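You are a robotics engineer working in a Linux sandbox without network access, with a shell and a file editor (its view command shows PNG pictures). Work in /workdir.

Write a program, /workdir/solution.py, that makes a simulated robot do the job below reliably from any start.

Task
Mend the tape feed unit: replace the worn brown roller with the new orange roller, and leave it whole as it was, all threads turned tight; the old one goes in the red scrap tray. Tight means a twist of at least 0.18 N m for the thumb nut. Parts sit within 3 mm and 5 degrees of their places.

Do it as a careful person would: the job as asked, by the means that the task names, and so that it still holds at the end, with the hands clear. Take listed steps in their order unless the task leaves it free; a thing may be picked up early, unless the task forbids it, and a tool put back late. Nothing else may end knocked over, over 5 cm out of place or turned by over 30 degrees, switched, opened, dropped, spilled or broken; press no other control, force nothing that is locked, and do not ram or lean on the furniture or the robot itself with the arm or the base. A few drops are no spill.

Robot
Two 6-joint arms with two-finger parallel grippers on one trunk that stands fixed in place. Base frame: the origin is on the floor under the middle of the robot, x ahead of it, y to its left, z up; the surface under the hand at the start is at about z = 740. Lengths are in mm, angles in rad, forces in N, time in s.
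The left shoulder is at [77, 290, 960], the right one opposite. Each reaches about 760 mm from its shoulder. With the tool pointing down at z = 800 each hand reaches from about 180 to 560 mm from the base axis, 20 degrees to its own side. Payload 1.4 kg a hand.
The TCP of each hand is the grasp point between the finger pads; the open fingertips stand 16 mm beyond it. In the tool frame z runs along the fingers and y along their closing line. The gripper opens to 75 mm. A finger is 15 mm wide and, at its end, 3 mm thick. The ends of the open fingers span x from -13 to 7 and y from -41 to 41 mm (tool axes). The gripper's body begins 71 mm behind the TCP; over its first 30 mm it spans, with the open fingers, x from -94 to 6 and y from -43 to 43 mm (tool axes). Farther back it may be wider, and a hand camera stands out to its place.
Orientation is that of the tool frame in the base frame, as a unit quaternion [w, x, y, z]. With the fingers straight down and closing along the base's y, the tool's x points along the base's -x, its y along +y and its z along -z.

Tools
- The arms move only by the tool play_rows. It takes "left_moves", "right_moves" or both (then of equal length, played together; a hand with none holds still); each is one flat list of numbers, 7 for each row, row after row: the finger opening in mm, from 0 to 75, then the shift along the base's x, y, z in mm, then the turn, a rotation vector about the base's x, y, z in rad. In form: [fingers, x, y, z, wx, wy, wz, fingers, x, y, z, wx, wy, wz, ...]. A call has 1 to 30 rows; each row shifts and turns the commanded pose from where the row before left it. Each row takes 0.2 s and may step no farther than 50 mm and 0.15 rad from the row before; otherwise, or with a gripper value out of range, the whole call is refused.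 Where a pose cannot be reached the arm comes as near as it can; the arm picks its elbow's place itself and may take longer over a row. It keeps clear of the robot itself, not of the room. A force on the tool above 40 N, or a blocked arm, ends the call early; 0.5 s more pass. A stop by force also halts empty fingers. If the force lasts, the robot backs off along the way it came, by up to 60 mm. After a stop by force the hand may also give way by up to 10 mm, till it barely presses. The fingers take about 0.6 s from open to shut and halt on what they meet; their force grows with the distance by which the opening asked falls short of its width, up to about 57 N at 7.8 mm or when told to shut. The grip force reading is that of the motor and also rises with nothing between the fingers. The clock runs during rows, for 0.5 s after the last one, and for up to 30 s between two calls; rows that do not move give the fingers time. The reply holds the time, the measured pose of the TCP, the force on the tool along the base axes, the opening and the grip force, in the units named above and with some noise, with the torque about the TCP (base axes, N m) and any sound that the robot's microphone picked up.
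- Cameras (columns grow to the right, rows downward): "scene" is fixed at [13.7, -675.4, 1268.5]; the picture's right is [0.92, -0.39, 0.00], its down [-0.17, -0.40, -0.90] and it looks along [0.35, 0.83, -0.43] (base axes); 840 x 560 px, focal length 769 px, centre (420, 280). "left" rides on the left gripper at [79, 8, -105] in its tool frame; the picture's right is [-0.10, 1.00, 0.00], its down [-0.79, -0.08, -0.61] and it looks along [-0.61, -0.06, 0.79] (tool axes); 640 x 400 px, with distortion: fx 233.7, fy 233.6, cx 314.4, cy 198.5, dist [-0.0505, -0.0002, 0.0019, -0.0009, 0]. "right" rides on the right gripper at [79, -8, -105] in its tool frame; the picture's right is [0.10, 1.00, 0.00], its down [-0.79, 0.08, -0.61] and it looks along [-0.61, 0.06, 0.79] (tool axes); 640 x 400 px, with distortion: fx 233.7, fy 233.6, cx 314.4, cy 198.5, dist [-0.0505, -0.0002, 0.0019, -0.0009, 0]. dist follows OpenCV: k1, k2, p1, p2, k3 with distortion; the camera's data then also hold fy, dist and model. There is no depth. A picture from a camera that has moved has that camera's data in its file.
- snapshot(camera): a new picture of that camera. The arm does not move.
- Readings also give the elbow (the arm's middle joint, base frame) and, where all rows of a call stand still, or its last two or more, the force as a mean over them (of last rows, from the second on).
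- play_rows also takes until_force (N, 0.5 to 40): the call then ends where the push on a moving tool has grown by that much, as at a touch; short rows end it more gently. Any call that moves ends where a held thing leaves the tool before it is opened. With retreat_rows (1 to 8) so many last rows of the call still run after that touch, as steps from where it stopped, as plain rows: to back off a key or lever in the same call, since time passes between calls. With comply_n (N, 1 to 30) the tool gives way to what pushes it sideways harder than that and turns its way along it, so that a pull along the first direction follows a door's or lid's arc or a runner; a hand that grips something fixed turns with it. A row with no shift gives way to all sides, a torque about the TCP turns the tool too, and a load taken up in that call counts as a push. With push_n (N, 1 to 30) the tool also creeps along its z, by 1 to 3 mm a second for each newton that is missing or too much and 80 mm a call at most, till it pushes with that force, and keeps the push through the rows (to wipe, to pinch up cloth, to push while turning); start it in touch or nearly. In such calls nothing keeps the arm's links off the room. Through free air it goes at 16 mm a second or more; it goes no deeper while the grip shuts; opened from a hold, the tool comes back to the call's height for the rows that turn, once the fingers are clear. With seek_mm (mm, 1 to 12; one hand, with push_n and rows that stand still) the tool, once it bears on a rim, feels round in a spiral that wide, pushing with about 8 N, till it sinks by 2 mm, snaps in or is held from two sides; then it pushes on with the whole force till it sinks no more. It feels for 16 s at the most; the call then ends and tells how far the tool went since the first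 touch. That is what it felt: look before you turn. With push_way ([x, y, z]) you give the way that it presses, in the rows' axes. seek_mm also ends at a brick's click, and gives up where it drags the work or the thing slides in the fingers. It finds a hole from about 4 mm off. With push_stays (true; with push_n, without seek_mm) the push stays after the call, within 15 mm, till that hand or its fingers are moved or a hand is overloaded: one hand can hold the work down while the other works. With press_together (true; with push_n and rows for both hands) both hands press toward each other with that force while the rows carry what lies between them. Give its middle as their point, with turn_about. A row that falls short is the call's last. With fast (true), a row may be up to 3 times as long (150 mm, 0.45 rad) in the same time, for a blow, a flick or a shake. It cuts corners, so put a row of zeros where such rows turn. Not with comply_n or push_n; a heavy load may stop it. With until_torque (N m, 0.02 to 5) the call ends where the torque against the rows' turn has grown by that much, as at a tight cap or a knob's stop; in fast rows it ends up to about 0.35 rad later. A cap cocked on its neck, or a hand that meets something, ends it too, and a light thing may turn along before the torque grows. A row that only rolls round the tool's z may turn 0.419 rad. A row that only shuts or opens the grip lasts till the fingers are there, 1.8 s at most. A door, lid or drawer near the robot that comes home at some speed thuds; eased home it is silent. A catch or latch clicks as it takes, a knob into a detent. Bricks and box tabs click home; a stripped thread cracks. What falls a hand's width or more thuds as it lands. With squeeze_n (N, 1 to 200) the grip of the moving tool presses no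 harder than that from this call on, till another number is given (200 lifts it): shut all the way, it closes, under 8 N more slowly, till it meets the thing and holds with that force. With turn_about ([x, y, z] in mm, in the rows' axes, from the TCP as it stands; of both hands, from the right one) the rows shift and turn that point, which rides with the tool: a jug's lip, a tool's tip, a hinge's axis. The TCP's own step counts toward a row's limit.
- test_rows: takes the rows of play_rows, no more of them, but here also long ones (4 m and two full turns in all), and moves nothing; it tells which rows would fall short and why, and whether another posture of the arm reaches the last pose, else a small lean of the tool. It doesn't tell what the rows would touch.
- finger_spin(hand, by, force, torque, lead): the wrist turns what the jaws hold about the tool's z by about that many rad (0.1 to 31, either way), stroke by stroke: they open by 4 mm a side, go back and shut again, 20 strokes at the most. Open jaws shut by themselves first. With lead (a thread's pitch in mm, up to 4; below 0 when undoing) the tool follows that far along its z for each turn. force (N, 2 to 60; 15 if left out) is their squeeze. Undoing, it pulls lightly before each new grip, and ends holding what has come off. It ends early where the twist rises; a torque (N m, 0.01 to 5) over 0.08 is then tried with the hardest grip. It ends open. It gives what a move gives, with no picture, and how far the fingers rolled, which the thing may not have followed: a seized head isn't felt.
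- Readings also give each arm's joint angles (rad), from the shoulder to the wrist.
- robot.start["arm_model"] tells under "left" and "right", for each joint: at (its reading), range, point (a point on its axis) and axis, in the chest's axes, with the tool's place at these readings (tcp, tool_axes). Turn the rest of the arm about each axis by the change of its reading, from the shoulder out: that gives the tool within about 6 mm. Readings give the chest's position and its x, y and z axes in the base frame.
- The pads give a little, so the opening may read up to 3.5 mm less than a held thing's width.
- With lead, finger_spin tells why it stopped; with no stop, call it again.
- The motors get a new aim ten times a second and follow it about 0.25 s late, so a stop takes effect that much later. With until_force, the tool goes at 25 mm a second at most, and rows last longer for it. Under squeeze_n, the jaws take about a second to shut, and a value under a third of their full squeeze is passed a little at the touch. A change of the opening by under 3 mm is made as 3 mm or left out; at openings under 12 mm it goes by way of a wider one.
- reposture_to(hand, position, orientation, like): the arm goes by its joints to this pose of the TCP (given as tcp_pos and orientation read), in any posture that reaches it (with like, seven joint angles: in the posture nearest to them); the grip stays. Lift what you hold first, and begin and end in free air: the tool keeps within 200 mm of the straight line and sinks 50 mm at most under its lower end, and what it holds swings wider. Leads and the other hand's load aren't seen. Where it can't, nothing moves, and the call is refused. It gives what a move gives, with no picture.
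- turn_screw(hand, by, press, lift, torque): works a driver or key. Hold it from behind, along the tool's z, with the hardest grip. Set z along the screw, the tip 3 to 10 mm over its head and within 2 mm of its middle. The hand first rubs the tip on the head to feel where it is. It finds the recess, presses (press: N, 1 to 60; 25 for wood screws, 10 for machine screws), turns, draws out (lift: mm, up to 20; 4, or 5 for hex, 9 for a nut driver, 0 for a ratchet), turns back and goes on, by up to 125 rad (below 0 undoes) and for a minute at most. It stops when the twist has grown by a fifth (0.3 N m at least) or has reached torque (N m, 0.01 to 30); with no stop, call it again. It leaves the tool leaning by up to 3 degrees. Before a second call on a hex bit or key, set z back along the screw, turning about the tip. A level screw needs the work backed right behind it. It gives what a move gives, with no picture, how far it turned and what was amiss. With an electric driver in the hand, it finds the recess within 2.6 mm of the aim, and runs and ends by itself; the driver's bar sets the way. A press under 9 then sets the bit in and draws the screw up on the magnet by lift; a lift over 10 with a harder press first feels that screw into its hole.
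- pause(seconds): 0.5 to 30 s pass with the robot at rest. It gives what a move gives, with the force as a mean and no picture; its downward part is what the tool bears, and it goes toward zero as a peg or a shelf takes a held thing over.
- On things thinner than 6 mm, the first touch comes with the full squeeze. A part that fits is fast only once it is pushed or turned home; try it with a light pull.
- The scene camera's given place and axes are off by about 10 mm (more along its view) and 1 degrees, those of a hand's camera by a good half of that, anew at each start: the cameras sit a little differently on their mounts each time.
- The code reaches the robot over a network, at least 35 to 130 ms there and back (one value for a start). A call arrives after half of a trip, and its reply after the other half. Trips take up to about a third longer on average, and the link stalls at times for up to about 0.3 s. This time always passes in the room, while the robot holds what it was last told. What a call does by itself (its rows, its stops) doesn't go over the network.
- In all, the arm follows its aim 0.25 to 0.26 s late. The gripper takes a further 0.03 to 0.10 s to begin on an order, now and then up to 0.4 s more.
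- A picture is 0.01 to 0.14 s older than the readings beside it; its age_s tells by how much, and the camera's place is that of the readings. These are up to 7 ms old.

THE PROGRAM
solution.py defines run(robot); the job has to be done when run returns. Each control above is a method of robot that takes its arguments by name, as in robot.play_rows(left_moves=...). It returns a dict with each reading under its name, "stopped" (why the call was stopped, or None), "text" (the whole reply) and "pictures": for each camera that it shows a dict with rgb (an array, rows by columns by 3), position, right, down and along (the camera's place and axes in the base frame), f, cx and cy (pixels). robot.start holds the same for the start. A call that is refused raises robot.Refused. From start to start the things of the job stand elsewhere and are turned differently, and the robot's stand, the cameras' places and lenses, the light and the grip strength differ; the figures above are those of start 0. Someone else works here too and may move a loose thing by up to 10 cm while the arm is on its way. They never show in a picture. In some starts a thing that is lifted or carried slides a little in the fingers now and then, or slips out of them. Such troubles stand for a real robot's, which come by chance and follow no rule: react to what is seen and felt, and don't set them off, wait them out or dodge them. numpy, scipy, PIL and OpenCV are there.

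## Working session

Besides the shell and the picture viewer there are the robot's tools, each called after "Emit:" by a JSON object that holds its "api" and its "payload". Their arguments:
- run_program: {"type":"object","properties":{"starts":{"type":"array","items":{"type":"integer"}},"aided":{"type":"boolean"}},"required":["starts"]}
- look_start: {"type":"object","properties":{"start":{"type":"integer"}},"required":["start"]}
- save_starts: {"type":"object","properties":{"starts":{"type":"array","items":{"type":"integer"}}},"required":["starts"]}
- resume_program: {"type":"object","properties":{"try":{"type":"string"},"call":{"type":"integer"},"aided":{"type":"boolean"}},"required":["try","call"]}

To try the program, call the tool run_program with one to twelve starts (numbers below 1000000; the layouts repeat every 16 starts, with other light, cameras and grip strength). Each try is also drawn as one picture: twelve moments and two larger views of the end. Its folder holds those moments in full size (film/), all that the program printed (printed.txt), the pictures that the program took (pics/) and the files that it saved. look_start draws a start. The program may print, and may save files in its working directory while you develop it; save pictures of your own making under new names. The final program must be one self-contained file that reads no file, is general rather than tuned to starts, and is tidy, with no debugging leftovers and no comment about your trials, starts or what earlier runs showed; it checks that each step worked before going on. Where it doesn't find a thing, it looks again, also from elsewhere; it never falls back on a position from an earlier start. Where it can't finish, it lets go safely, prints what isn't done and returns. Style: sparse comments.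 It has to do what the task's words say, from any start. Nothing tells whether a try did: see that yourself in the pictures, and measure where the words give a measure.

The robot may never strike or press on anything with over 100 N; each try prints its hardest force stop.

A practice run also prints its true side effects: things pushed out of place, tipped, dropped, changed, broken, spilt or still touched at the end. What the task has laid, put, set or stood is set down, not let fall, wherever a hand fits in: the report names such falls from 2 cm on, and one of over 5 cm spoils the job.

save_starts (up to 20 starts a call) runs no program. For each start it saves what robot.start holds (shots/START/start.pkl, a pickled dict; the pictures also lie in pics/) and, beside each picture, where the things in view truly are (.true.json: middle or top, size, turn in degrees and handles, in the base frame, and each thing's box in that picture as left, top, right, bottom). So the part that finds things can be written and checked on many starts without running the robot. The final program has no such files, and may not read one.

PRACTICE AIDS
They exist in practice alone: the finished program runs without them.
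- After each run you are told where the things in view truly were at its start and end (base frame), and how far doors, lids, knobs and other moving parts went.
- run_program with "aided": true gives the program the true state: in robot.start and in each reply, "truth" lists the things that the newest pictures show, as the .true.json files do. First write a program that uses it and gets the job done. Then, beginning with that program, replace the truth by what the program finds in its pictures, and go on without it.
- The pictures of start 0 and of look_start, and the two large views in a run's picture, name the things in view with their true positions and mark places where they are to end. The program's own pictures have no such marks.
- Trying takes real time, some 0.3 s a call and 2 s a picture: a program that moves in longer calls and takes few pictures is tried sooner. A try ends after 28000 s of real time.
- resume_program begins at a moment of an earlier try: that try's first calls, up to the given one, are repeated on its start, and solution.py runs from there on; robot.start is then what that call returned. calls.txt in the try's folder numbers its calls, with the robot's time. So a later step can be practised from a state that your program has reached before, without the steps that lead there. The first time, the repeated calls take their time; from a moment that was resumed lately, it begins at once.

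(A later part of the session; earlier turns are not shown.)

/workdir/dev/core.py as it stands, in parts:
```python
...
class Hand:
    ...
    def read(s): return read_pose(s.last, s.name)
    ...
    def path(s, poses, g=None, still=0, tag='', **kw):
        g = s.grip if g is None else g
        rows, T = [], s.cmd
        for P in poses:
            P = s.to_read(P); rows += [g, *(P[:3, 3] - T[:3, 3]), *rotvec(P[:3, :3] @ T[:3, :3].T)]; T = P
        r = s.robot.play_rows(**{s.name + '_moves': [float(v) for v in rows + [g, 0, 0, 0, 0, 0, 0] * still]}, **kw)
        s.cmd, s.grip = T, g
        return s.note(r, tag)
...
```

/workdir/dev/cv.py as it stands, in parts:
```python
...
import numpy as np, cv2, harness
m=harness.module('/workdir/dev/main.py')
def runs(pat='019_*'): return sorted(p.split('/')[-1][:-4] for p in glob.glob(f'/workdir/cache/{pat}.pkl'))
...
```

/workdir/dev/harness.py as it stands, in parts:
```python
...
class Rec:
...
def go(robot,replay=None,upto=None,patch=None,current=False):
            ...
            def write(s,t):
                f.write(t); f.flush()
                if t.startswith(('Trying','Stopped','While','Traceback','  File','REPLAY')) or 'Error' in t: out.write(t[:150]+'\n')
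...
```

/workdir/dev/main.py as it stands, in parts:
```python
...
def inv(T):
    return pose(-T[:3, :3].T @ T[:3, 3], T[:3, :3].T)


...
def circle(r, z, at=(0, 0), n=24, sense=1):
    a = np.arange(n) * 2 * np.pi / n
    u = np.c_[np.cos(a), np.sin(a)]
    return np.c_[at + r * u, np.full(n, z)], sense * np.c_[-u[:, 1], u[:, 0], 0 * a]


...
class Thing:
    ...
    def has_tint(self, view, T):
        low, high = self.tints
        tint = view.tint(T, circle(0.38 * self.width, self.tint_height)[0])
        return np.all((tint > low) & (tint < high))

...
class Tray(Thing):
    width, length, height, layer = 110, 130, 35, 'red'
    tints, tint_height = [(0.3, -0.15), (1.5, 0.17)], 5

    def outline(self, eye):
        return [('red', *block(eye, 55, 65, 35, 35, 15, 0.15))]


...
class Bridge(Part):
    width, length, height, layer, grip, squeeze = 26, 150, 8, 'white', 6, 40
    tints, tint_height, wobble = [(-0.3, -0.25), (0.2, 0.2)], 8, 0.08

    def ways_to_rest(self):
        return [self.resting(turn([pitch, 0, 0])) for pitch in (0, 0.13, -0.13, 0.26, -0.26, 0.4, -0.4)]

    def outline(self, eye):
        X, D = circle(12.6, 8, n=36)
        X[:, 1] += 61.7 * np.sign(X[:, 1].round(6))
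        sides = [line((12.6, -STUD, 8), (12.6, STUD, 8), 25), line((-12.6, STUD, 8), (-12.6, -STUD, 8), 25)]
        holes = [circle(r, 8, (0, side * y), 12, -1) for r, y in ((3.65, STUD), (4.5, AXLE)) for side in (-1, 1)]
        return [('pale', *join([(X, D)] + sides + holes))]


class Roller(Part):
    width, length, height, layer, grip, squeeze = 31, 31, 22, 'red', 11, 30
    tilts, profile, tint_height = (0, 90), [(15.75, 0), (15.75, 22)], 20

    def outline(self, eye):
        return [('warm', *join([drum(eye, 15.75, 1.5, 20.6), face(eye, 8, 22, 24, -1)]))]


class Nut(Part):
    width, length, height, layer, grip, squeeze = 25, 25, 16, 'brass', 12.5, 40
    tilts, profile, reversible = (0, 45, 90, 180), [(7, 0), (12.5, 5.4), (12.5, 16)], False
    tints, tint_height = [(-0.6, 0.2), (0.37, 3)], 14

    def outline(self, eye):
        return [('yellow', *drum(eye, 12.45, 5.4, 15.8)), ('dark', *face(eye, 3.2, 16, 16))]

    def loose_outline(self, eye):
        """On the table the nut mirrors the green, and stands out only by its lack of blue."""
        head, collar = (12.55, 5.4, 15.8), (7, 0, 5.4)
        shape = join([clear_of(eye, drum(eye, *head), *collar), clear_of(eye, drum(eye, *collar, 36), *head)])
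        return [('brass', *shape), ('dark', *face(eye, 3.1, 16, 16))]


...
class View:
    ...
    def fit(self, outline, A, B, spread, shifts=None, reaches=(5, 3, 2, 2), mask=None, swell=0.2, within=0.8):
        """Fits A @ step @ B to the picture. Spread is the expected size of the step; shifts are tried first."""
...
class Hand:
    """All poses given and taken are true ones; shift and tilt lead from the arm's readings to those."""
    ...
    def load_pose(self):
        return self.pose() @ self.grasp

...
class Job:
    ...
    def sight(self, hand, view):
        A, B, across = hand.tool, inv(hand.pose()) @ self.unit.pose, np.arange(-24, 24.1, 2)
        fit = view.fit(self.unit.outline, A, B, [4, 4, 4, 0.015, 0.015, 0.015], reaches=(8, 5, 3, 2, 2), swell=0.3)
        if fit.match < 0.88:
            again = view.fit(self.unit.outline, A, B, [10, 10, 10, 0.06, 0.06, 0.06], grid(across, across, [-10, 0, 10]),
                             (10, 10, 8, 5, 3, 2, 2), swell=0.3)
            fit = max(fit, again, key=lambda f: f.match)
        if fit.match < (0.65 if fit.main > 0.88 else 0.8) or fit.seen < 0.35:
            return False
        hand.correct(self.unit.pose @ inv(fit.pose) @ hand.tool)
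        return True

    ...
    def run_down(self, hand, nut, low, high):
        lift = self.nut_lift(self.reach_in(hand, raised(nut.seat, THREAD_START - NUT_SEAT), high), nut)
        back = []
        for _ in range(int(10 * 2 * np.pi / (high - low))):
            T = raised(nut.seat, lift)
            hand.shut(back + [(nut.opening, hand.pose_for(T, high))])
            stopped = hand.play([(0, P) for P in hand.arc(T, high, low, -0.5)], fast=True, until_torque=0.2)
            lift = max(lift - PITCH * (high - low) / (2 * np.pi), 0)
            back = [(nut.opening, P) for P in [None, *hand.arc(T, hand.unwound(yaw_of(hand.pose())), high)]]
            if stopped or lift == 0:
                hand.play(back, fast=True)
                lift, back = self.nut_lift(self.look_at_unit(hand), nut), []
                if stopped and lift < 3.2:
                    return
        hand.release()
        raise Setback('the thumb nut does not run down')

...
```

View /workdir/view/a.png

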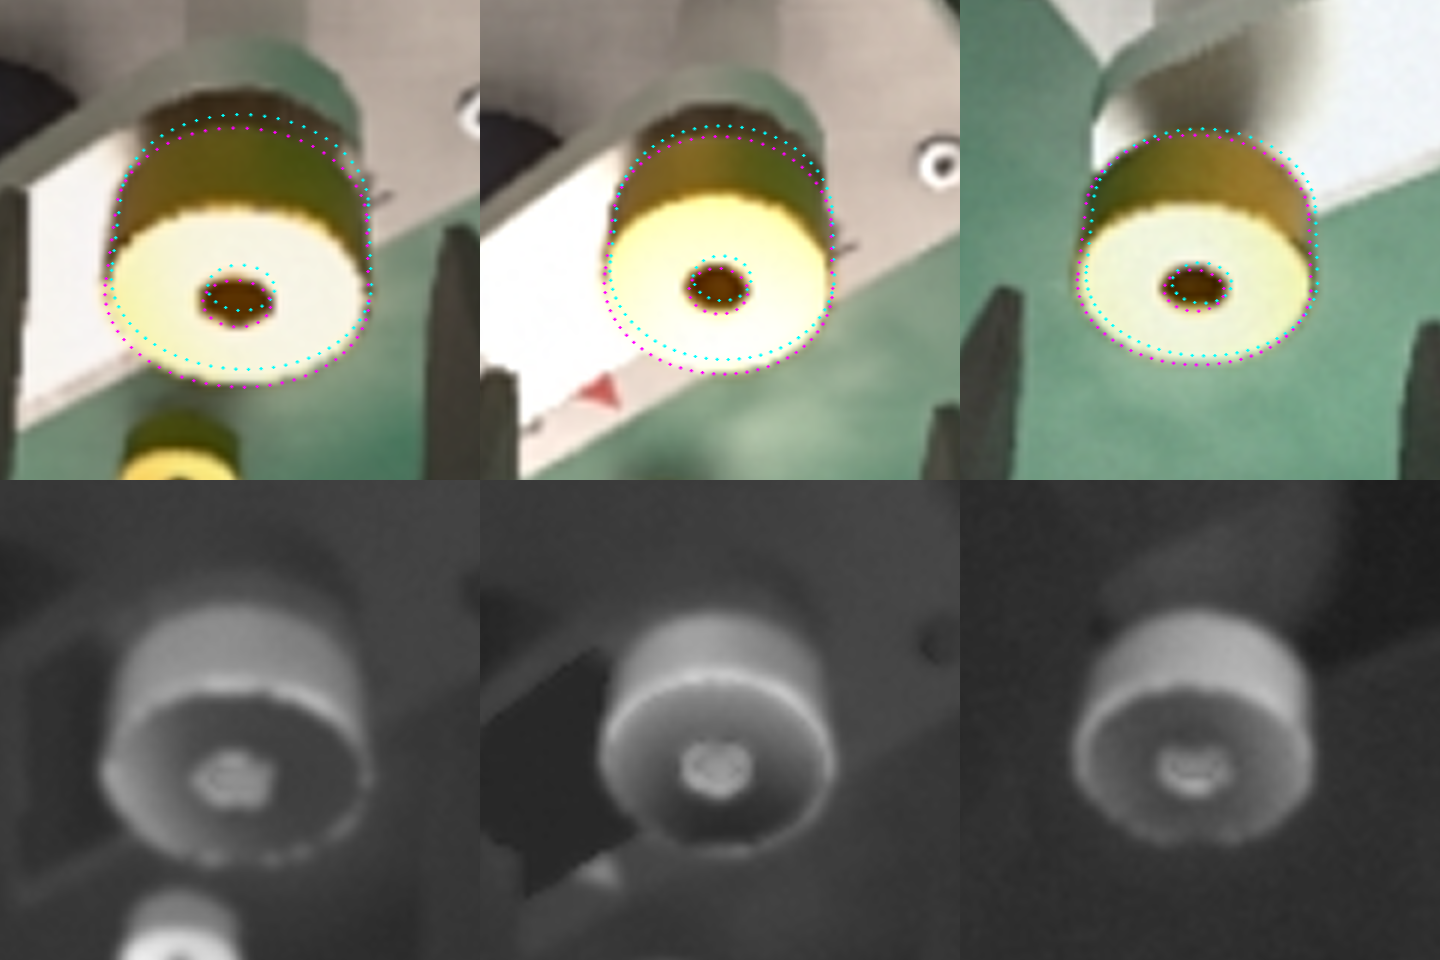

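```bash
cd /workdir; python3 - <<'E'
s=open('dev/main.py').read()
def rep(a,b,n=1):
    global s
    assert s.count(a)==n,(s.count(a),a)
    s=s.replace(a,b)
rep("circle(0.38 * self.width, self.tint_height)[0]","circle(*self.tint_ring)[0]")
rep("tints, tint_height = [(0.3, -0.15), (1.5, 0.17)], 5","tints, tint_ring = [(0.3, -0.15), (1.5, 0.17)], (42, 5)")
rep("tints, tint_height, wobble = [(-0.3, -0.25), (0.2, 0.2)], 8, 0.08","tints, tint_ring, wobble = [(-0.3, -0.25), (0.2, 0.2)], (10, 8), 0.08")
rep("tilts, profile, tint_height = (0, 90), [(15.75, 0), (15.75, 22)], 20","tilts, profile, tint_ring = (0, 90), [(15.75, 0), (15.75, 22)], (12, 20)")
rep("tints, tint_height = [(-0.6, 0.2), (0.37, 3)], 14","tints, tint_ring = [(-0.8, 0.2), (0.37, 3)], (11, 7)")
rep("""            fit = max(fit, again, key=lambda f: f.match)
        if fit.match < (0.65 if fit.main > 0.88 else 0.8) or fit.seen < 0.35:""","""            fit = again if again.match > max(fit.match, 0.8) else fit
        if fit.match < (0.62 if fit.main > 0.88 else 0.72) or fit.seen < 0.35:""")
rep("if stopped and lift < 3.2:","if stopped and lift < 4.5:")
open('dev/main.py','w').write(s)
E
for s in 62 51 53; do echo == $s; grep -A32 "Done: tell" runs/022_start$s/details.txt | grep -v "^Done" | cut -c1-200 | grep -E "scrap|tray|set_down"; done
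```

```text
== 62
#139 look find<scrap roll 0.51(0.50)/0.64 roll 0.48(0.38)/0.65 sighted False shift [-1.5  2.8  1.3] [ 1.9 -1.  -1.5] grasp [0. 0. 0.] [0. 0. 0.] load [ 51.4 318.7  75.1] -164.5 err [ 1.3  3.2 -2.9] ti
     spot scrap tray True tray 1.00(0.98)/0.78 [ 54.  305.4 -40.9] err [ 4.   5.9 -0.4] tilt 0/0
#140 253.8 l move<set_down pad [521.8 324.6 765.6] yaw -75 F [1.5 0.4 2. ] tq -0.03 g 31.0  
#141 254.6 l sink<set_down pad [521.1 324.4 761.8] yaw -75 F [0.2 0.2 1.4] tq -0.04 g 31.0  
#142 255.3 l sink<set_down pad [521.5 324.1 758.6] yaw -75 F [-0.1  1.4  1.2] tq -0.04 g 31.0  
#143 256.1 l sink<set_down pad [521.5 324.9 755.1] yaw -75 F [-5.3 -0.5  1.8] tq -0.01 g 31.0  
#144 256.9 l sink<set_down pad [521.6 324.9 752.5] yaw -75 F [-3.5 -0.3  1.1] tq -0.04 g 31.0  
#145 257.7 l sink<set_down pad [521.5 324.8 751.4] yaw -75 F [-4.2  1.   7.9] tq -0.02 g 31.0  
#146 258.5 l sink<set_down pad [521.4 324.3 750.9] yaw -75 F [ 2.5  0.1 11.3] tq -0.04 g 31.0  
#147 259.2 l sink<set_down pad [521.6 324.  751.7] yaw -75 F [3.3 0.6 9.4] tq -0.03 g 31.0  
#148 261.1 l release<set_down pad [521.1 324.4 753. ] yaw -75 F [-0.2  0.5  0.8] tq 0.0 g 46.0  
#149 262.4 l move<set_down pad [522.3 323.4 861.5] yaw -75 F [-0.9 -0.5 -2.2] tq -0.05 g 46.0  
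#150 look scrap  sighted False shift [-1.5  2.8  1.3] [ 1.9 -1.  -1.5]
     spot scrap tray True tray 1.00(0.98)/1.00 [ 60.  306.9 -39.7] err [4.  5.4 0.8] tilt 0/0
== 51
#124 look find<scrap roll 0.00(0.00)/0.00 roll 0.35(0.28)/0.65 sighted False shift [-11.6 -12.4   5.7] [-0.2 -4.8  5.2] grasp [0. 0. 0.] [0. 0. 0.] load [ 48.5 297.6  72.1] -179.8 err [ -2.5 -11.9  -1
     spot scrap tray True tray 1.00(0.90)/0.78 [ 48.7 279.9 -39. ] err [ -1.3 -19.6   1.5] tilt 0/0
#125 240.4 l move<set_down pad [419.4 192.5 765.2] yaw -90 F [0.  0.3 2.6] tq 0.0 g 31.3  
#126 241.2 l sink<set_down pad [419.3 192.  761.6] yaw -90 F [-0.7  0.   2.6] tq -0.02 g 31.3  
#127 242.1 l sink<set_down pad [419.5 192.  759. ] yaw -90 F [-0.2  0.2  2.2] tq -0.04 g 31.3  
#128 242.9 l sink<set_down pad [419.3 192.5 756.8] yaw -90 F [-1.   0.9  2.6] tq -0.02 g 31.3  
#129 243.7 l sink<set_down pad [419.2 192.4 753.9] yaw -90 F [-0.2  0.   1.6] tq -0.01 g 31.3  
#130 244.6 l sink<set_down pad [419.2 192.4 752.2] yaw -90 F [-0.5 -0.2  7.5] tq -0.05 g 31.3  
#131 245.4 l sink<set_down pad [419.  192.1 751.8] yaw -90 F [-0.7  1.2 13.8] tq -0.07 g 31.3  
#132 246.2 l sink<set_down pad [419.  192.2 752.5] yaw -90 F [ 2.7 -0.3  6.5] tq -0.03 g 31.3  
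#133 247.2 l release<set_down pad [418.6 192.5 751.9] yaw -90 F [ 2.7 -0.4  4.3] tq 0.05 g 46.2  
#134 248.7 l move<set_down pad [418.8 192.4 862.3] yaw -90 F [-0.4 -0.5 -1.7] tq 0.06 g 46.2  
#135 look scrap  sighted False shift [-11.6 -12.4   5.7] [-0.2 -4.8  5.2]
     spot scrap tray True tray 1.00(0.94)/1.00 [ 51.1 281.5 -39.6] err [ -1.9 -18.    0.9] tilt 0/0
== 53
#127 look find<scrap roll 0.58(0.57)/0.65 roll 0.58(0.57)/0.65 sighted False shift [-1.8  6.5 -1.5] [-0.5  1.3  2.9] grasp [0. 0. 0.] [0. 0. 0.] load [ 49.5 298.7  74.6] 179.9 err [-2.5  1.3 -5.4] til
     spot scrap tray True tray 1.00(0.97)/0.83 [ 45.6 305.9 -43.4] err [-4.4  6.4 -2.9] tilt 0/0
#128 220.4 l move<set_down pad [412.  218.8 761.4] yaw -90 F [-0.2 -0.8  2.1] tq 0.05 g 31.0  
#129 221.2 l sink<set_down pad [412.2 219.1 758.3] yaw -90 F [-1.  -0.3  2.6] tq 0.07 g 31.0  
#130 221.9 l sink<set_down pad [411.8 219.  755.4] yaw -90 F [-2.4  0.5  2.5] tq -0.02 g 31.0  
#131 222.7 l sink<set_down pad [411.3 218.8 753.1] yaw -90 F [-4.7  0.8  1.7] tq 0.0 g 31.0  
#132 223.5 l sink<set_down pad [411.9 218.6 750.2] yaw -90 F [0.2 0.  1.8] tq 0.01 g 31.0  
#133 224.3 l sink<set_down pad [411.3 218.8 748.4] yaw -90 F [-1.3 -1.4  6.6] tq 0.0 g 31.0  
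#134 225.0 l sink<set_down pad [411.2 218.7 747.8] yaw -90 F [-6.3  2.  12.9] tq -0.02 g 31.0  
#135 225.8 l sink<set_down pad [411.6 218.8 748.7] yaw -90 F [-2.   0.3  5.8] tq 0.01 g 31.0  
#136 226.6 l release<set_down pad [412.2 218.4 748. ] yaw -90 F [-3.8  0.4  3.8] tq -0.04 g 46.0  
#137 228.0 l move<set_down pad [412.6 218.3 863. ] yaw -90 F [ 1.7  0.5 -1.9] tq 0.01 g 46.0  
#138 look scrap  sighted False shift [-1.8  6.5 -1.5] [-0.5  1.3  2.9]
     spot scrap tray True tray 1.00(0.97)/1.00 [ 44.1 305.7 -43.6] err [-3.9  6.2 -3.1] tilt 0/0
```

```bash
cd /workdir; for f in runs/0{19,20,22}_*/details.txt runs/01[0-9]_*/printed.txt; do [ -f $f ] && grep -H -B2 "slipped out" $f | grep -v "^--" | sed 's/details.txt//; s/printed.txt//; s/runs\///' | cut -c1-170; done | head -60; cat runs/022_start52/calls.txt | head -5; ls runs/022_start52
```

```text
020_start32/-#86 175.7 l move<unscrew pad [359.8  31.3 866.4] yaw 69 F [ 0.2  1.1 -2.5] tq 0.01 g 24.6  
020_start32/-#87 177.7 l move<travel pad [300.2 102.9 866.3] yaw 60 F [-0.6 -1.  -0.2] tq 0.01 g 0.0 stopped in row 4 (left hand): the held thing left the tool; the comma
020_start32/:Trying again: the thumb nut slipped out of the fingers.
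020_start33/-#192 288.5 l shut<pick pad [266.2   9.7 750.6] yaw -89 F [ 2.8 -2.1  4.7] tq -0.02 g 25.8  
020_start33/-#193 290.3 l move<pick pad [267.1  12.  827.6] yaw -89 F [ 0.5  0.5 -1.1] tq 0.04 g 0.0 stopped in row 5 (left hand): the held thing left the tool; the comma
020_start33/:Trying again: the bridge slipped out of the fingers.
020_start38/-#189 280.9 r sink<put_on pad [408.1 -28.4 835.3] yaw 90 F [0.2 0.  1.2] tq 0.01 g 25.6  
020_start38/-#190 282.5 r sink<put_on pad [408.6 -27.7 831.2] yaw 90 F [-0.5 -0.3  0.1] tq 0.02 g 0.2 stopped in row 1 (right hand): the held thing left the tool; the com
020_start38/:Trying again: the bridge slipped out of the fingers.
022_start52/-#213 298.9 r shut<pick pad [ 332.1 -137.2  752.1] yaw -60 F [-0.7  0.   2. ] tq -0.04 g 24.7  
022_start52/-#214 300.8 r move<pick pad [ 331.1 -137.9  862.6] yaw -60 F [-1.2 -0.4 -2.2] tq 0.02 g 11.7 stopped in row 6 (right hand): the held thing left the tool; the 
022_start52/:Trying again: the thumb nut slipped out of the fingers.
022_start59/-#40 look park<take_off nut 1.00(1.00)/0.61 unit 0.36(0.29)/0.95 unit 0.95(0.91)/0.95 sighted True shift [ 0.2  0.7 -0.3] [ 3.2  0.9 -2.7] grasp [1.4 0.  0.4]
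022_start59/-#41 84.0 r move<set_down pad [271.4 -73.9 779.8] yaw 90 F [0.1 0.4 2.5] tq -0.01 g 0.0 stopped in row 7 (right hand): the held thing left the tool; the comma
022_start59/:Trying again: the thumb nut slipped out of the fingers.
018_start1/-#329 528.9 r shut<pick pad [359.3  53.1 753.1] yaw 0 F [-0.1  0.4  0. ] tq 0.0 g 24.3  
018_start1/-#330 531.5 r move<pick pad [358.5  51.8 861.2] yaw 0 F [ 0.7 -0.3 -0.2] tq -0.02 g 0.0 stopped in row 6 (right hand): the held thing left the tool; the comman
018_start1/:Trying again: the thumb nut slipped out of the fingers.
019_start7/-#78 165.2 l move<unscrew pad [418.2  76.9 862.7] yaw 74 F [ 4.6 -3.1 -1.8] tq 0.05 g 24.4  
019_start7/-#79 166.5 l move<travel pad [380.6  70.6 864.1] yaw 48 F [ 2.3 -0.8 -0.2] tq 0.02 g 0.0 stopped in row 4 (left hand): the held thing left the tool; the comman
019_start7/:Trying again: the thumb nut slipped out of the fingers.
019_start9/-#299 387.8 r shut<pick pad [ 235.9 -217.6  747.5] yaw 90 F [ 0.7  1.4 17.5] tq -0.01 g 25.7  
019_start9/-#300 389.6 r move<pick pad [ 235.7 -219.3  863.1] yaw 89 F [ 0.2  0.  -2.8] tq 0.01 g 7.7 stopped in row 6 (right hand): the held thing left the tool; the com
019_start9/:Trying again: the bridge slipped out of the fingers.
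1 1.6 s play_rows
2 1.6 s snapshot
3 5.4 s play_rows
4 5.5 s snapshot
5 6.3 s play_rows
calls.txt
details.txt
film
film.png
log.pkl
pics
printed.txt
solution.py
used.txt
```

```bash
cd /workdir; cat > dev/drops.py <<'E'
"""Dev only: lets held parts fall at random moments, to practise the recovery."""
import numpy as np
def make(chance,most=5):
    def patch(m,rec):
        seed=int(abs(sum(rec.start['left_tcp_pos'])*1e3+sum(rec.start['right_tcp_pos'])*7e4)); rng=np.random.default_rng(seed)
        play=m.Hand.play; st=dict(left=None,count=0,was={})
        def p(h,steps,**o):
            if not h.holding:
                st['was'][h.name]=False; return play(h,steps,**o)
            if not st['was'].get(h.name):
                st['was'][h.name]=True
                c=chance.get(h.part.name,0)
                st['left']=(int(rng.integers(3,16)) if rng.random()<.7 else int(rng.integers(16,60))) if rng.random()<c and st['count']<most else None
            if st['left'] is None or o: return play(h,steps,**o)
            if st['left']>len(steps): st['left']-=len(steps); return play(h,steps,**o)
            k=st['left']; st['left']=None; st['count']+=1
            if play(h,steps[:k]): return True
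            print(f'Trying FORCED DROP of {h.part.name} at {(m.inv(rec.job.unit.pose)@h.load_pose())[:3,3].round()} #{rec.n}')
            h.holding=False; play(h,[(h.width+7,None)]); h.holding=True
            return play(h,[(0,None)])
        m.Hand.play=p
    return patch
E
cat > solution.py <<'E'
import sys; sys.path.insert(0,'/workdir/dev')
import harness, drops
def run(robot): harness.go(robot,patch=drops.make({'thumb nut':.3,'bridge':.5,'worn roller':.6,'orange roller':.6}))
E
python3 -c "import ast;ast.parse(open('/workdir/dev/main.py').read())"
```

```text
(no output)
```

Emit:
{"api": "run_program", "payload": {"starts": [64,65,66,67,68,69,70,71,72,73,74,76], "aided": true}}

```text
start 64: the program ran to its end; ended at 574 s after 335 calls; force stops 0; side effects: feed worn was dropped, not set down; picture: runs/023_start64/film.png
truly, at the start (base frame, mm): blue pinch roller middle [367.0, -53.0, 794.0], turned -90.0 degrees; orange roller middle [273.0, 4.0, 751.0], turned 21.0 degrees; bearing bridge middle [367.0, -37.0, 814.0], turned -90.0 degrees; thumb nut middle [367.0, 25.0, 826.0], turned -90.0 degrees; thumb nut middle [367.0, -99.0, 826.0], turned -90.0 degrees; worn brown roller middle [367.0, -20.0, 791.0], turned -90.0 degrees; red scrap tray inside top [417.0, 263.0, 744.0], turned -87.0 degrees; leaflet middle [566.0, -110.0, 873.0], turned -94.0 degrees; red scrap tray middle [417.0, 263.0, 757.0], turned -87.0 degrees
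truly, at the end (base frame, mm): blue pinch roller middle [367.0, -53.0, 794.0], turned -90.0 degrees; orange roller middle [367.0, -20.0, 791.0], turned 32.0 degrees; bearing bridge middle [367.0, -37.0, 814.0], turned -90.0 degrees; thumb nut middle [367.0, 25.0, 826.0], turned 80.0 degrees; thumb nut middle [367.0, -99.0, 826.0], turned 14.0 degrees; worn brown roller middle [420.0, 262.0, 755.0], turned -90.0 degrees; red scrap tray inside top [417.0, 263.0, 744.0], turned -87.0 degrees; red scrap tray middle [417.0, 263.0, 757.0], turned -87.0 degrees; leaflet middle [566.0, -110.0, 873.0], turned -94.0 degrees
Trying FORCED DROP of thumb nut at [-104.  -44.   23.] #44
Trying again: the thumb nut slipped out of the fingers.
Trying FORCED DROP of worn roller at [ 52. 302.  76.] #124
Trying again: the worn roller slipped out of the fingers.
Trying FORCED DROP of orange roller at [ 1. 17. 74.] #138
Trying again: the orange roller slipped out of the fingers.
Trying FORCED DROP of bridge at [-2.  2. 49.] #198
Trying again: the bridge slipped out of the fingers.

start 65: the program ran to its end; ended at 458 s after 280 calls; force stops 0; side effects: none; picture: runs/023_start65/film.png
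truly, at the start (base frame, mm): blue pinch roller middle [467.0, -3.0, 794.0], turned -90.0 degrees; orange roller middle [363.0, -53.0, 751.0], turned -35.0 degrees; bearing bridge middle [467.0, 13.0, 814.0], turned -90.0 degrees; thumb nut middle [467.0, 75.0, 826.0], turned -90.0 degrees; thumb nut middle [467.0, -49.0, 826.0], turned -90.0 degrees; worn brown roller middle [467.0, 30.0, 791.0], turned -90.0 degrees; red scrap tray inside top [517.0, 313.0, 744.0], turned -87.0 degrees; red scrap tray middle [517.0, 313.0, 757.0], turned -87.0 degrees
truly, at the end (base frame, mm): blue pinch roller middle [467.0, -3.0, 794.0], turned -90.0 degrees; orange roller middle [467.0, 30.0, 791.0], turned -124.0 degrees; bearing bridge middle [429.0, 14.0, 784.0], turned -73.0 degrees; thumb nut middle [360.0, 57.0, 748.0], turned -136.0 degrees; thumb nut middle [409.0, -124.0, 748.0], turned 72.0 degrees; worn brown roller middle [519.0, 313.0, 755.0], turned -21.0 degrees; red scrap tray inside top [517.0, 313.0, 744.0], turned -87.0 degrees; red scrap tray middle [517.0, 313.0, 757.0], turned -87.0 degrees
Trying FORCED DROP of thumb nut at [ -60. -136.   31.] #50
Trying again: the thumb nut slipped out of the fingers.
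Trying FORCED DROP of worn roller at [ 13. 113.  71.] #129
Trying again: the worn roller slipped out of the fingers.
Trying FORCED DROP of worn roller at [ 48. 171.  70.] #147
Trying again: the worn roller slipped out of the fingers.
Trying FORCED DROP of bridge at [ 1.  0. 66.] #219
Trying again: the bridge slipped out of the fingers.
Trying again: the bridge slipped out of the fingers.
Stopped, because the bridge is nowhere to be seen. Not done: put the bridge back; screw the first thumb nut tight; screw the second thumb nut tight.

start 66: the program ran to its end; ended at 880 s after 583 calls; force stops 0; side effects: none; picture: runs/023_start66/film.png
truly, at the start (base frame, mm): blue pinch roller middle [367.0, 47.0, 794.0], turned -90.0 degrees; orange roller middle [226.0, 15.0, 751.0], turned 153.0 degrees; bearing bridge middle [367.0, 63.0, 814.0], turned -90.0 degrees; thumb nut middle [367.0, 125.0, 826.0], turned -90.0 degrees; thumb nut middle [367.0, 1.0, 826.0], turned -90.0 degrees; worn brown roller middle [367.0, 80.0, 791.0], turned -90.0 degrees; red scrap tray inside top [417.0, 363.0, 744.0], turned -87.0 degrees; red scrap tray middle [417.0, 363.0, 757.0], turned -87.0 degrees; leaflet middle [660.0, -12.0, 873.0], turned -86.0 degrees
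truly, at the end (base frame, mm): blue pinch roller middle [367.0, 47.0, 794.0], turned -90.0 degrees; orange roller middle [367.0, 80.0, 791.0], turned 61.0 degrees; bearing bridge middle [367.0, 63.0, 814.0], turned -90.0 degrees; thumb nut middle [367.0, 125.0, 826.0], turned -87.0 degrees; thumb nut middle [367.0, 1.0, 826.0], turned -74.0 degrees; worn brown roller middle [420.0, 364.0, 755.0], turned -99.0 degrees; red scrap tray inside top [417.0, 363.0, 744.0], turned -87.0 degrees; red scrap tray middle [417.0, 363.0, 757.0], turned -87.0 degrees
Trying FORCED DROP of thumb nut at [-28. -99.  69.] #40
Trying again: the thumb nut slipped out of the fingers.
Trying FORCED DROP of worn roller at [ 16. 112.  72.] #122
Trying again: the worn roller slipped out of the fingers.
Trying FORCED DROP of orange roller at [-135.  -59.  -32.] #162
Trying FORCED DROP of orange roller at [-134.  -45.   53.] #178
Trying again: the orange roller slipped out of the fingers.
Trying FORCED DROP of orange roller at [-27.   4.  74.] #192
Trying again: the orange roller slipped out of the fingers.
Trying again: the bridge does not show from close by.
Trying again: the bridge does not show from close by.
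Trying again: the bridge does not show from close by.
Trying again: the bridge does not sit in its place.
Trying again: the thumb nut does not go on.

start 67: the program ran to its end; ended at 312 s after 196 calls; force stops 0; side effects: feed worn was dropped, not set down; picture: runs/023_start67/film.png
truly, at the start (base frame, mm): blue pinch roller middle [367.0, -103.0, 794.0], turned -90.0 degrees; orange roller middle [237.0, -138.0, 751.0], turned 128.0 degrees; bearing bridge middle [367.0, -87.0, 814.0], turned -90.0 degrees; thumb nut middle [367.0, -25.0, 826.0], turned -90.0 degrees; thumb nut middle [367.0, -149.0, 826.0], turned -90.0 degrees; worn brown roller middle [367.0, -70.0, 791.0], turned -90.0 degrees; red scrap tray inside top [417.0, 213.0, 744.0], turned -87.0 degrees; red scrap tray middle [417.0, 213.0, 757.0], turned -87.0 degrees; leaflet middle [648.0, -213.0, 873.0], turned -97.0 degrees
truly, at the end (base frame, mm): blue pinch roller middle [367.0, -103.0, 794.0], turned -90.0 degrees; orange roller middle [437.0, -40.0, 751.0], turned -170.0 degrees; bearing bridge middle [309.0, 106.0, 744.0], turned -90.0 degrees; thumb nut middle [264.0, -42.0, 748.0], turned -108.0 degrees; thumb nut middle [295.0, -223.0, 753.0], turned -89.0 degrees; worn brown roller middle [426.0, 215.0, 755.0], turned -67.0 degrees; red scrap tray inside top [417.0, 213.0, 744.0], turned -87.0 degrees; red scrap tray middle [417.0, 213.0, 757.0], turned -87.0 degrees; leaflet middle [648.0, -213.0, 873.0], turned -97.0 degrees
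Trying FORCED DROP of thumb nut at [ -59. -135.    4.] #41
Trying again: the thumb nut slipped out of the fingers.
Trying FORCED DROP of worn roller at [ 48. 280.  75.] #122
Trying again: the worn roller slipped out of the fingers.
Trying FORCED DROP of orange roller at [ 1. 18. 75.] #136
Trying again: the orange roller slipped out of the fingers.
Trying FORCED DROP of orange roller at [ 0. 16. 71.] #151
Trying again: the orange roller slipped out of the fingers.
Trying FORCED DROP of orange roller at [71. 48. 71.] #165
Trying again: the orange roller slipped out of the fingers.
Trying again: the orange roller does not show from close by.
Trying again: the orange roller does not show from close by.
Trying again: the orange roller does not show from close by.
Trying again: the orange roller does not show from close by.
Trying again: the orange roller does not show from close by.
Stopped, because too many setbacks. Not done: put the orange roller on; put the bridge back; screw the first thumb nut tight; screw the second thumb n

start 68: the program ran to its end; ended at 489 s after 296 calls; force stops 0; side effects: none; picture: runs/023_start68/film.png
truly, at the start (base frame, mm): blue pinch roller middle [367.0, -3.0, 794.0], turned -90.0 degrees; orange roller middle [284.0, -73.0, 751.0], turned -79.0 degrees; bearing bridge middle [367.0, 13.0, 814.0], turned -90.0 degrees; thumb nut middle [367.0, 75.0, 826.0], turned -90.0 degrees; thumb nut middle [367.0, -49.0, 826.0], turned -90.0 degrees; worn brown roller middle [367.0, 30.0, 791.0], turned -90.0 degrees; red scrap tray inside top [417.0, 313.0, 744.0], turned -87.0 degrees; red scrap tray middle [417.0, 313.0, 757.0], turned -87.0 degrees; leaflet middle [658.0, 129.0, 873.0], turned -88.0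 degrees
truly, at the end (base frame, mm): blue pinch roller middle [367.0, -3.0, 794.0], turned -89.0 degrees; orange roller middle [367.0, 30.0, 791.0], turned -18.0 degrees; bearing bridge middle [331.0, 13.0, 784.0], turned -88.0 degrees; thumb nut middle [338.0, -137.0, 748.0], turned 149.0 degrees; worn brown roller middle [421.0, 313.0, 755.0], turned -90.0 degrees; red scrap tray inside top [417.0, 313.0, 744.0], turned -87.0 degrees; red scrap tray middle [417.0, 313.0, 757.0], turned -87.0 degrees
Trying again: the thumb nut slipped out of the fingers.
Trying again: the thumb nut slipped out of the fingers.
Trying again: the thumb nut slipped out of the fingers.
Trying again: the thumb nut slipped out of the fingers.
Trying again: the thumb nut slipped out of the fingers.
Trying again: the bridge slipped out of the fingers.
Trying FORCED DROP of bridge at [-27.   1.  78.] #247
Trying again: the bridge slipped out of the fingers.
Stopped, because the bridge is nowhere to be seen. Not done: put the bridge back; screw the first thumb nut tight; screw the second thumb nut tight.

start 69: the program ran to its end; ended at 336 s after 233 calls; force stops 2, the hardest at 40 N; side effects: none; picture: runs/023_start69/film.png
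truly, at the start (base frame, mm): blue pinch roller middle [367.0, -103.0, 794.0], turned -90.0 degrees; orange roller middle [273.0, -149.0, 751.0], turned 33.0 degrees; bearing bridge middle [367.0, -87.0, 814.0], turned -90.0 degrees; thumb nut middle [367.0, -25.0, 826.0], turned -90.0 degrees; thumb nut middle [367.0, -149.0, 826.0], turned -90.0 degrees; worn brown roller middle [367.0, -70.0, 791.0], turned -90.0 degrees; red scrap tray inside top [417.0, 213.0, 744.0], turned -87.0 degrees; red scrap tray middle [417.0, 213.0, 757.0], turned -87.0 degrees; leaflet middle [684.0, -154.0, 873.0], turned -78.0 degrees
truly, at the end (base frame, mm): blue pinch roller middle [367.0, -103.0, 794.0], turned -90.0 degrees; orange roller middle [367.0, -70.0, 791.0], turned 33.0 degrees; bearing bridge middle [288.0, -49.0, 744.0], turned -82.0 degrees; thumb nut middle [255.0, -41.0, 748.0], turned -116.0 degrees; thumb nut middle [336.0, -236.0, 748.0], turned 154.0 degrees; worn brown roller middle [415.0, 213.0, 755.0], turned -32.0 degrees; red scrap tray inside top [417.0, 213.0, 744.0], turned -87.0 degrees; red scrap tray middle [417.0, 213.0, 757.0], turned -87.0 degrees
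Trying FORCED DROP of bridge at [-46. 194.  79.] #107
Trying again: the bridge slipped out of the fingers.
Trying FORCED DROP of worn roller at [ 22. 143.  71.] #124
Trying again: the worn roller slipped out of the fingers.
Trying FORCED DROP of worn roller at [ 22. 142.  71.] #139
Trying again: the worn roller slipped out of the fingers.
Trying again: the worn roller slipped out of the fingers.
Trying FORCED DROP of bridge at [-80.  34.  77.] #221
Trying again: the bridge slipped out of the fingers.
Trying again: no hand gets at the bridge.
Trying again: no hand gets at the bridge.
Trying again: no hand gets at the bridge.
Trying again: no hand gets at the bridge.
Trying again: no hand gets at the bridge.
Trying again: no hand gets at the bridge.
Trying again: no hand gets at the bridge.
Stopped, because too many setbacks. Not done: put the bridge back; screw the first thumb nut tight; screw the second thumb nut tight.

start 70: the program ran to its end; ended at 570 s after 377 calls; force stops 0; side effects: none; picture: runs/023_start70/film.png
truly, at the start (base frame, mm): blue pinch roller middle [417.0, -53.0, 794.0], turned -90.0 degrees; orange roller middle [352.0, -196.0, 751.0], turned -86.0 degrees; bearing bridge middle [417.0, -37.0, 814.0], turned -90.0 degrees; thumb nut middle [417.0, 25.0, 826.0], turned -90.0 degrees; thumb nut middle [417.0, -99.0, 826.0], turned -90.0 degrees; worn brown roller middle [417.0, -20.0, 791.0], turned -90.0 degrees; red scrap tray inside top [467.0, 263.0, 744.0], turned -87.0 degrees; red scrap tray middle [467.0, 263.0, 757.0], turned -87.0 degrees
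truly, at the end (base frame, mm): blue pinch roller middle [417.0, -53.0, 794.0], turned -90.0 degrees; orange roller middle [417.0, -20.0, 791.0], turned 5.0 degrees; bearing bridge middle [417.0, -37.0, 814.0], turned -90.0 degrees; thumb nut middle [417.0, 25.0, 826.0], turned -9.0 degrees; thumb nut middle [417.0, -99.0, 826.0], turned -157.0 degrees; worn brown roller middle [472.0, 266.0, 755.0], turned -90.0 degrees; red scrap tray inside top [469.0, 263.0, 744.0], turned -87.0 degrees; red scrap tray middle [469.0, 263.0, 757.0], turned -87.0 degrees
Trying FORCED DROP of thumb nut at [-27.  60.  69.] #82
Trying again: the thumb nut slipped out of the fingers.
Trying FORCED DROP of thumb nut at [-61. 134.  10.] #276
Trying again: the thumb nut slipped out of the fingers.
Trying FORCED DROP of thumb nut at [-35. 105.  72.] #290
Trying again: the thumb nut slipped out of the fingers.

start 71: the program ran to its end; ended at 555 s after 356 calls; force stops 0; side effects: none; picture: runs/023_start71/film.png
truly, at the start (base frame, mm): blue pinch roller middle [417.0, -3.0, 794.0], turned -90.0 degrees; orange roller middle [370.0, -294.0, 751.0], turned 101.0 degrees; bearing bridge middle [417.0, 13.0, 814.0], turned -90.0 degrees; thumb nut middle [417.0, 75.0, 826.0], turned -90.0 degrees; thumb nut middle [417.0, -49.0, 826.0], turned -90.0 degrees; worn brown roller middle [417.0, 30.0, 791.0], turned -90.0 degrees; red scrap tray inside top [467.0, 313.0, 744.0], turned -87.0 degrees; red scrap tray middle [467.0, 313.0, 757.0], turned -87.0 degrees; leaflet middle [687.0, -106.0, 873.0], turned -69.0 degrees
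truly, at the end (base frame, mm): blue pinch roller middle [417.0, -3.0, 794.0], turned -90.0 degrees; orange roller middle [417.0, 30.0, 791.0], turned -169.0 degrees; bearing bridge middle [417.0, 13.0, 814.0], turned -90.0 degrees; thumb nut middle [417.0, 75.0, 826.0], turned 35.0 degrees; thumb nut middle [417.0, -49.0, 826.0], turned 85.0 degrees; worn brown roller middle [474.0, 314.0, 755.0], turned -91.0 degrees; red scrap tray inside top [467.0, 313.0, 744.0], turned -87.0 degrees; red scrap tray middle [467.0, 313.0, 757.0], turned -87.0 degrees
Trying again: the thumb nut slipped out of the fingers.
Trying FORCED DROP of thumb nut at [-104.  -46.   25.] #53
Trying again: the thumb nut slipped out of the fingers.
Trying FORCED DROP of thumb nut at [-106.   44.   56.] #94
Trying again: the thumb nut slipped out of the fingers.
Trying FORCED DROP of bridge at [-105.  -88.   76.] #110
Trying again: the bridge slipped out of the fingers.
Trying FORCED DROP of worn roller at [ 59. 307.  -9.] #128
Trying again: the worn roller slipped out of the fingers.
Trying again: the bridge has slid in the fingers.

start 72: the program ran to its end; ended at 154 s after 85 calls; force stops 0; side effects: none; picture: runs/023_start72/film.png
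truly, at the start (base frame, mm): blue pinch roller middle [417.0, -103.0, 794.0], turned -90.0 degrees; orange roller middle [366.0, -224.0, 751.0], turned 106.0 degrees; bearing bridge middle [417.0, -87.0, 814.0], turned -90.0 degrees; thumb nut middle [417.0, -25.0, 826.0], turned -90.0 degrees; thumb nut middle [417.0, -149.0, 826.0], turned -90.0 degrees; worn brown roller middle [417.0, -70.0, 791.0], turned -90.0 degrees; red scrap tray inside top [467.0, 213.0, 744.0], turned -87.0 degrees; red scrap tray middle [467.0, 213.0, 757.0], turned -87.0 degrees; leaflet middle [657.0, -206.0, 873.0], turned -82.0 degrees
truly, at the end (base frame, mm): blue pinch roller middle [417.0, -103.0, 794.0], turned -90.0 degrees; orange roller middle [366.0, -224.0, 751.0], turned 106.0 degrees; bearing bridge middle [417.0, -87.0, 814.0], turned -90.0 degrees; thumb nut middle [417.0, -25.0, 826.0], turned -90.0 degrees; thumb nut middle [150.0, -113.0, 56.0], turned -96.0 degrees; worn brown roller middle [417.0, -70.0, 791.0], turned -90.0 degrees; red scrap tray inside top [467.0, 213.0, 744.0], turned -87.0 degrees; red scrap tray middle [467.0, 213.0, 757.0], turned -87.0 degrees; leaflet middle [657.0, -206.0, 873.0], turned -82.0 degrees
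Trying FORCED DROP of thumb nut at [-89. -48.  71.] #40
Trying again: the thumb nut slipped out of the fingers.
Stopped, because the thumb nut is nowhere to be seen. Not done: take the first thumb nut off; take the second thumb nut off; take the bridge off; tell

start 73: the program ran to its end; ended at 630 s after 389 calls; force stops 0; side effects: none; picture: runs/023_start73/film.png
truly, at the start (base frame, mm): blue pinch roller middle [367.0, -53.0, 794.0], turned -90.0 degrees; orange roller middle [274.0, -220.0, 751.0], turned 95.0 degrees; bearing bridge middle [367.0, -37.0, 814.0], turned -90.0 degrees; thumb nut middle [367.0, 25.0, 826.0], turned -90.0 degrees; thumb nut middle [367.0, -99.0, 826.0], turned -90.0 degrees; worn brown roller middle [367.0, -20.0, 791.0], turned -90.0 degrees; red scrap tray inside top [417.0, 263.0, 744.0], turned -87.0 degrees; red scrap tray middle [417.0, 263.0, 757.0], turned -87.0 degrees; leaflet middle [642.0, -138.0, 873.0], turned -83.0 degrees
truly, at the end (base frame, mm): blue pinch roller middle [367.0, -53.0, 794.0], turned -90.0 degrees; orange roller middle [367.0, -20.0, 791.0], turned 101.0 degrees; bearing bridge middle [367.0, -36.0, 814.0], turned -90.0 degrees; thumb nut middle [367.0, 25.0, 826.0], turned 81.0 degrees; thumb nut middle [367.0, -99.0, 826.0], turned 160.0 degrees; worn brown roller middle [418.0, 262.0, 755.0], turned -90.0 degrees; red scrap tray inside top [417.0, 263.0, 744.0], turned -87.0 degrees; red scrap tray middle [417.0, 263.0, 757.0], turned -87.0 degrees; leaflet middle [642.0, -138.0, 873.0], turned -83.0 degrees
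Trying FORCED DROP of thumb nut at [-59. -52.  71.] #42
Trying again: the thumb nut slipped out of the fingers.
Trying FORCED DROP of bridge at [-61. 196.  78.] #105
Trying again: the bridge slipped out of the fingers.
Trying FORCED DROP of worn roller at [ 47. 298.  42.] #123
Trying again: the worn roller slipped out of the fingers.
Trying FORCED DROP of orange roller at [ -70. -126.   72.] #138
Trying again: the orange roller slipped out of the fingers.

start 74: the program ran to its end; ended at 310 s after 207 calls; force stops 0; side effects: none; picture: runs/023_start74/film.png
truly, at the start (base frame, mm): blue pinch roller middle [417.0, -53.0, 794.0], turned -90.0 degrees; orange roller middle [362.0, -219.0, 751.0], turned -71.0 degrees; bearing bridge middle [417.0, -37.0, 814.0], turned -90.0 degrees; thumb nut middle [417.0, 25.0, 826.0], turned -90.0 degrees; thumb nut middle [417.0, -99.0, 826.0], turned -90.0 degrees; worn brown roller middle [417.0, -20.0, 791.0], turned -90.0 degrees; red scrap tray inside top [467.0, 263.0, 744.0], turned -87.0 degrees; red scrap tray middle [467.0, 263.0, 757.0], turned -87.0 degrees; leaflet middle [616.0, -80.0, 873.0], turned -93.0 degrees
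truly, at the end (base frame, mm): blue pinch roller middle [417.0, -53.0, 794.0], turned -90.0 degrees; orange roller middle [417.0, -20.0, 791.0], turned 18.0 degrees; bearing bridge middle [343.0, -35.0, 744.0], turned -80.0 degrees; thumb nut middle [307.0, 8.0, 748.0], turned -96.0 degrees; thumb nut middle [314.0, -85.0, 748.0], turned 68.0 degrees; worn brown roller middle [465.0, 266.0, 755.0], turned -90.0 degrees; red scrap tray inside top [467.0, 263.0, 744.0], turned -87.0 degrees; red scrap tray middle [467.0, 263.0, 757.0], turned -87.0 degrees
Trying again: the bridge slipped out of the fingers.
Trying FORCED DROP of bridge at [-57.   1.  80.] #196
Trying again: the bridge slipped out of the fingers.
Trying again: no hand gets at the bridge.
Trying again: no hand gets at the bridge.
Trying again: no hand gets at the bridge.
Trying again: no hand gets at the bridge.
Trying again: no hand gets at the bridge.
Trying again: no hand gets at the bridge.
Stopped, because too many setbacks. Not done: put the bridge back; screw the first thumb nut tight; screw the second thumb nut tight.

start 76: the program ran to its end; ended at 650 s after 423 calls; force stops 0; side effects: none; picture: runs/023_start76/film.png
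truly, at the start (base frame, mm): blue pinch roller middle [467.0, -153.0, 794.0], turned -90.0 degrees; orange roller middle [453.0, -289.0, 751.0], turned 117.0 degrees; bearing bridge middle [467.0, -137.0, 814.0], turned -90.0 degrees; thumb nut middle [467.0, -75.0, 826.0], turned -90.0 degrees; thumb nut middle [467.0, -199.0, 826.0], turned -90.0 degrees; worn brown roller middle [467.0, -120.0, 791.0], turned -90.0 degrees; red scrap tray inside top [517.0, 163.0, 744.0], turned -87.0 degrees; red scrap tray middle [517.0, 163.0, 757.0], turned -87.0 degrees; leaflet middle [641.0, -170.0, 873.0], turned -84.0 degrees
truly, at the end (base frame, mm): blue pinch roller middle [467.0, -153.0, 794.0], turned -90.0 degrees; orange roller middle [467.0, -120.0, 791.0], turned -105.0 degrees; bearing bridge middle [467.0, -137.0, 814.0], turned -90.0 degrees; thumb nut middle [467.0, -75.0, 826.0], turned -46.0 degrees; thumb nut middle [467.0, -199.0, 826.0], turned -102.0 degrees; worn brown roller middle [519.0, 166.0, 755.0], turned -105.0 degrees; red scrap tray inside top [517.0, 163.0, 744.0], turned -87.0 degrees; red scrap tray middle [517.0, 163.0, 757.0], turned -87.0 degrees; leaflet middle [641.0, -170.0, 873.0], turned -84.0 degrees
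Trying FORCED DROP of bridge at [-165.  -44.   81.] #119
Trying again: the bridge slipped out of the fingers.
Trying FORCED DROP of worn roller at [-61. 134.  72.] #156
Trying again: the worn roller slipped out of the fingers.
Trying FORCED DROP of orange roller at [-0. 17. 44.] #200
```

```bash
cd /workdir; grep -B4 -A0 "slipped" runs/023_start68/details.txt | grep -v "^--" | cut -c1-205
```

```text
#38 80.0 r shut<unscrew pad [368.  -52.  836.1] yaw -70 F [0.7 0.4 2.1] tq 0.05 g 24.9  
#39 82.4 r unscrew<take_off pad [366.8 -51.7 842.4] yaw 145 F [-5.2 -4.3 -1.5] tq -0.08 g 24.6  
#40 83.6 r pull<comes_free pad [367.  -51.7 851.7] yaw 145 F [ 0.8  2.1 -1.9] tq 0.01 g 18.0  
#41 84.6 r move<unscrew pad [368.6 -51.2 855.8] yaw 145 F [-1.  -0.7  0.1] tq -0.01 g 0.0 stopped in row 1 (right hand): the held thing left the tool; the commanded pose is now the measured one 
Trying again: the thumb nut slipped out of the fingers.
#50 96.6 r shut<unscrew pad [367.8 -50.8 835. ] yaw -70 F [4.4 2.7 0.2] tq 0.02 g 24.9  
#51 98.4 r unscrew<take_off pad [381.2 -35.7 843.6] yaw 74 F [-1.6 -1.4 -1.1] tq -0.08 g 0.0 stopped in row 7 (right hand): the held thing left the tool; the commanded pose is now the measured one 
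#52 99.6 r pull<comes_free pad [380.3 -35.3 854.8] yaw 75 F [ 0.  -0.2 -2.6] tq 0.08 g 0.0  
#53 100.4 r move<unscrew pad [380.1 -35.6 863.4] yaw 75 F [-0.6  0.4 -4. ] tq -0.02 g 0.0  
Trying again: the thumb nut slipped out of the fingers.
#62 110.7 r shut<unscrew pad [366.7 -49.9 833.4] yaw -70 F [-2.1 -2.5 -0.4] tq 0.04 g 24.4  
#63 113.5 r unscrew<take_off pad [373.5 -29.4 844.6] yaw 112 F [-0.7  0.2 -0.4] tq -0.01 g 0.0 stopped in row 9 (right hand): the held thing left the tool; the commanded pose is now the measured one 
#64 114.7 r pull<comes_free pad [371.2 -31.5 855.5] yaw 112 F [-1.6 -1.3 -2.6] tq 0.04 g 0.0  
#65 115.5 r move<unscrew pad [369.4 -33.3 863.2] yaw 112 F [-2.2 -2.  -1.3] tq 0.01 g 0.0  
Trying again: the thumb nut slipped out of the fingers.
#77 131.4 r move<unscrew pad [365.8 -53.1 862.2] yaw 150 F [ 1.2  0.9 -3. ] tq 0.01 g 24.4  
#78 136.7 r move<travel pad [ 337.9 -138.   864.1] yaw -15 F [-0.2  1.1 -1.4] tq 0.06 g 24.4  
#79 look park<take_off nut 0.92(0.91)/0.59 unit 0.97(0.91)/1.00 sighted True shift [ 6.4 -3.3 -3.2] [-2.6  1.8 -0.9] grasp [-0.7  0.1 -3.6] [ 0.3 -0.7 -0.1] load [ -33.1 -148.    73.3] -104.9 err [ 1.9 -0.
#80 138.5 r move<set_down pad [ 337.8 -139.2  779.3] yaw -15 F [-0.3  0.4  3. ] tq -0.02 g 0.0 stopped in row 6 (right hand): the held thing left the tool; the commanded pose is now the measured one 
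Trying again: the thumb nut slipped out of the fingers.
#113 215.2 l unscrew<take_off pad [368.8  73.5 841.4] yaw 75 F [-4.1  4.7 -0.5] tq -0.03 g 24.6  
#114 216.4 l pull<comes_free pad [368.5  73.6 851.1] yaw 75 F [-0.3  0.6 -2.9] tq -0.04 g 24.6  
#115 217.2 l move<unscrew pad [368.8  74.  861.6] yaw 75 F [-0.3  1.7 -2.8] tq 0.01 g 24.6  
#116 220.2 l move<travel pad [326.   66.3 862.6] yaw 4 F [ 0.9 -0.6 -1.3] tq 0.04 g 0.0 stopped in row 10 (left hand): the held thing left the tool; the commanded pose is now the measured one 
Trying again: the thumb nut slipped out of the fingers.
#230 356.8 l move<close_in pad [265.9  69.9 753.5] yaw -89 F [0.  0.7 2.7] tq 0.05 g 41.1  
#231 358.0 l move<close_in pad [266.1  70.1 746.3] yaw -89 F [-1.9  0.3  5.1] tq 0.03 g 41.1  
#232 359.9 l shut<pick pad [267.7  69.2 746.3] yaw -89 F [ 1.7 -1.7  4.7] tq 0.02 g 25.7  
#233 362.2 l move<pick pad [267.2  68.2 844.7] yaw -90 F [ 0.6 -0.6 -0.1] tq 0.01 g 0.0 stopped in row 5 (left hand): the held thing left the tool; the commanded pose is now the measured one 
Trying again: the bridge slipped out of the fingers.
#247 376.9 l move<travel pad [340.5  12.7 866.4] yaw -90 F [-5.9  4.9 -1. ] tq 0.06 g 25.7  
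Trying FORCED DROP of bridge at [-27.   1.  78.] #247
#248 377.9 l move<travel pad [340.3  11.9 866.3] yaw -90 F [-3.7  2.3  0.2] tq 0.0 g 32.8  
#249 379.4 l move<travel pad [340.6  12.  866.4] yaw -90 F [ 0.1 -1.5  1. ] tq -0.04 g 0.0  
Trying again: the bridge slipped out of the fingers.
```

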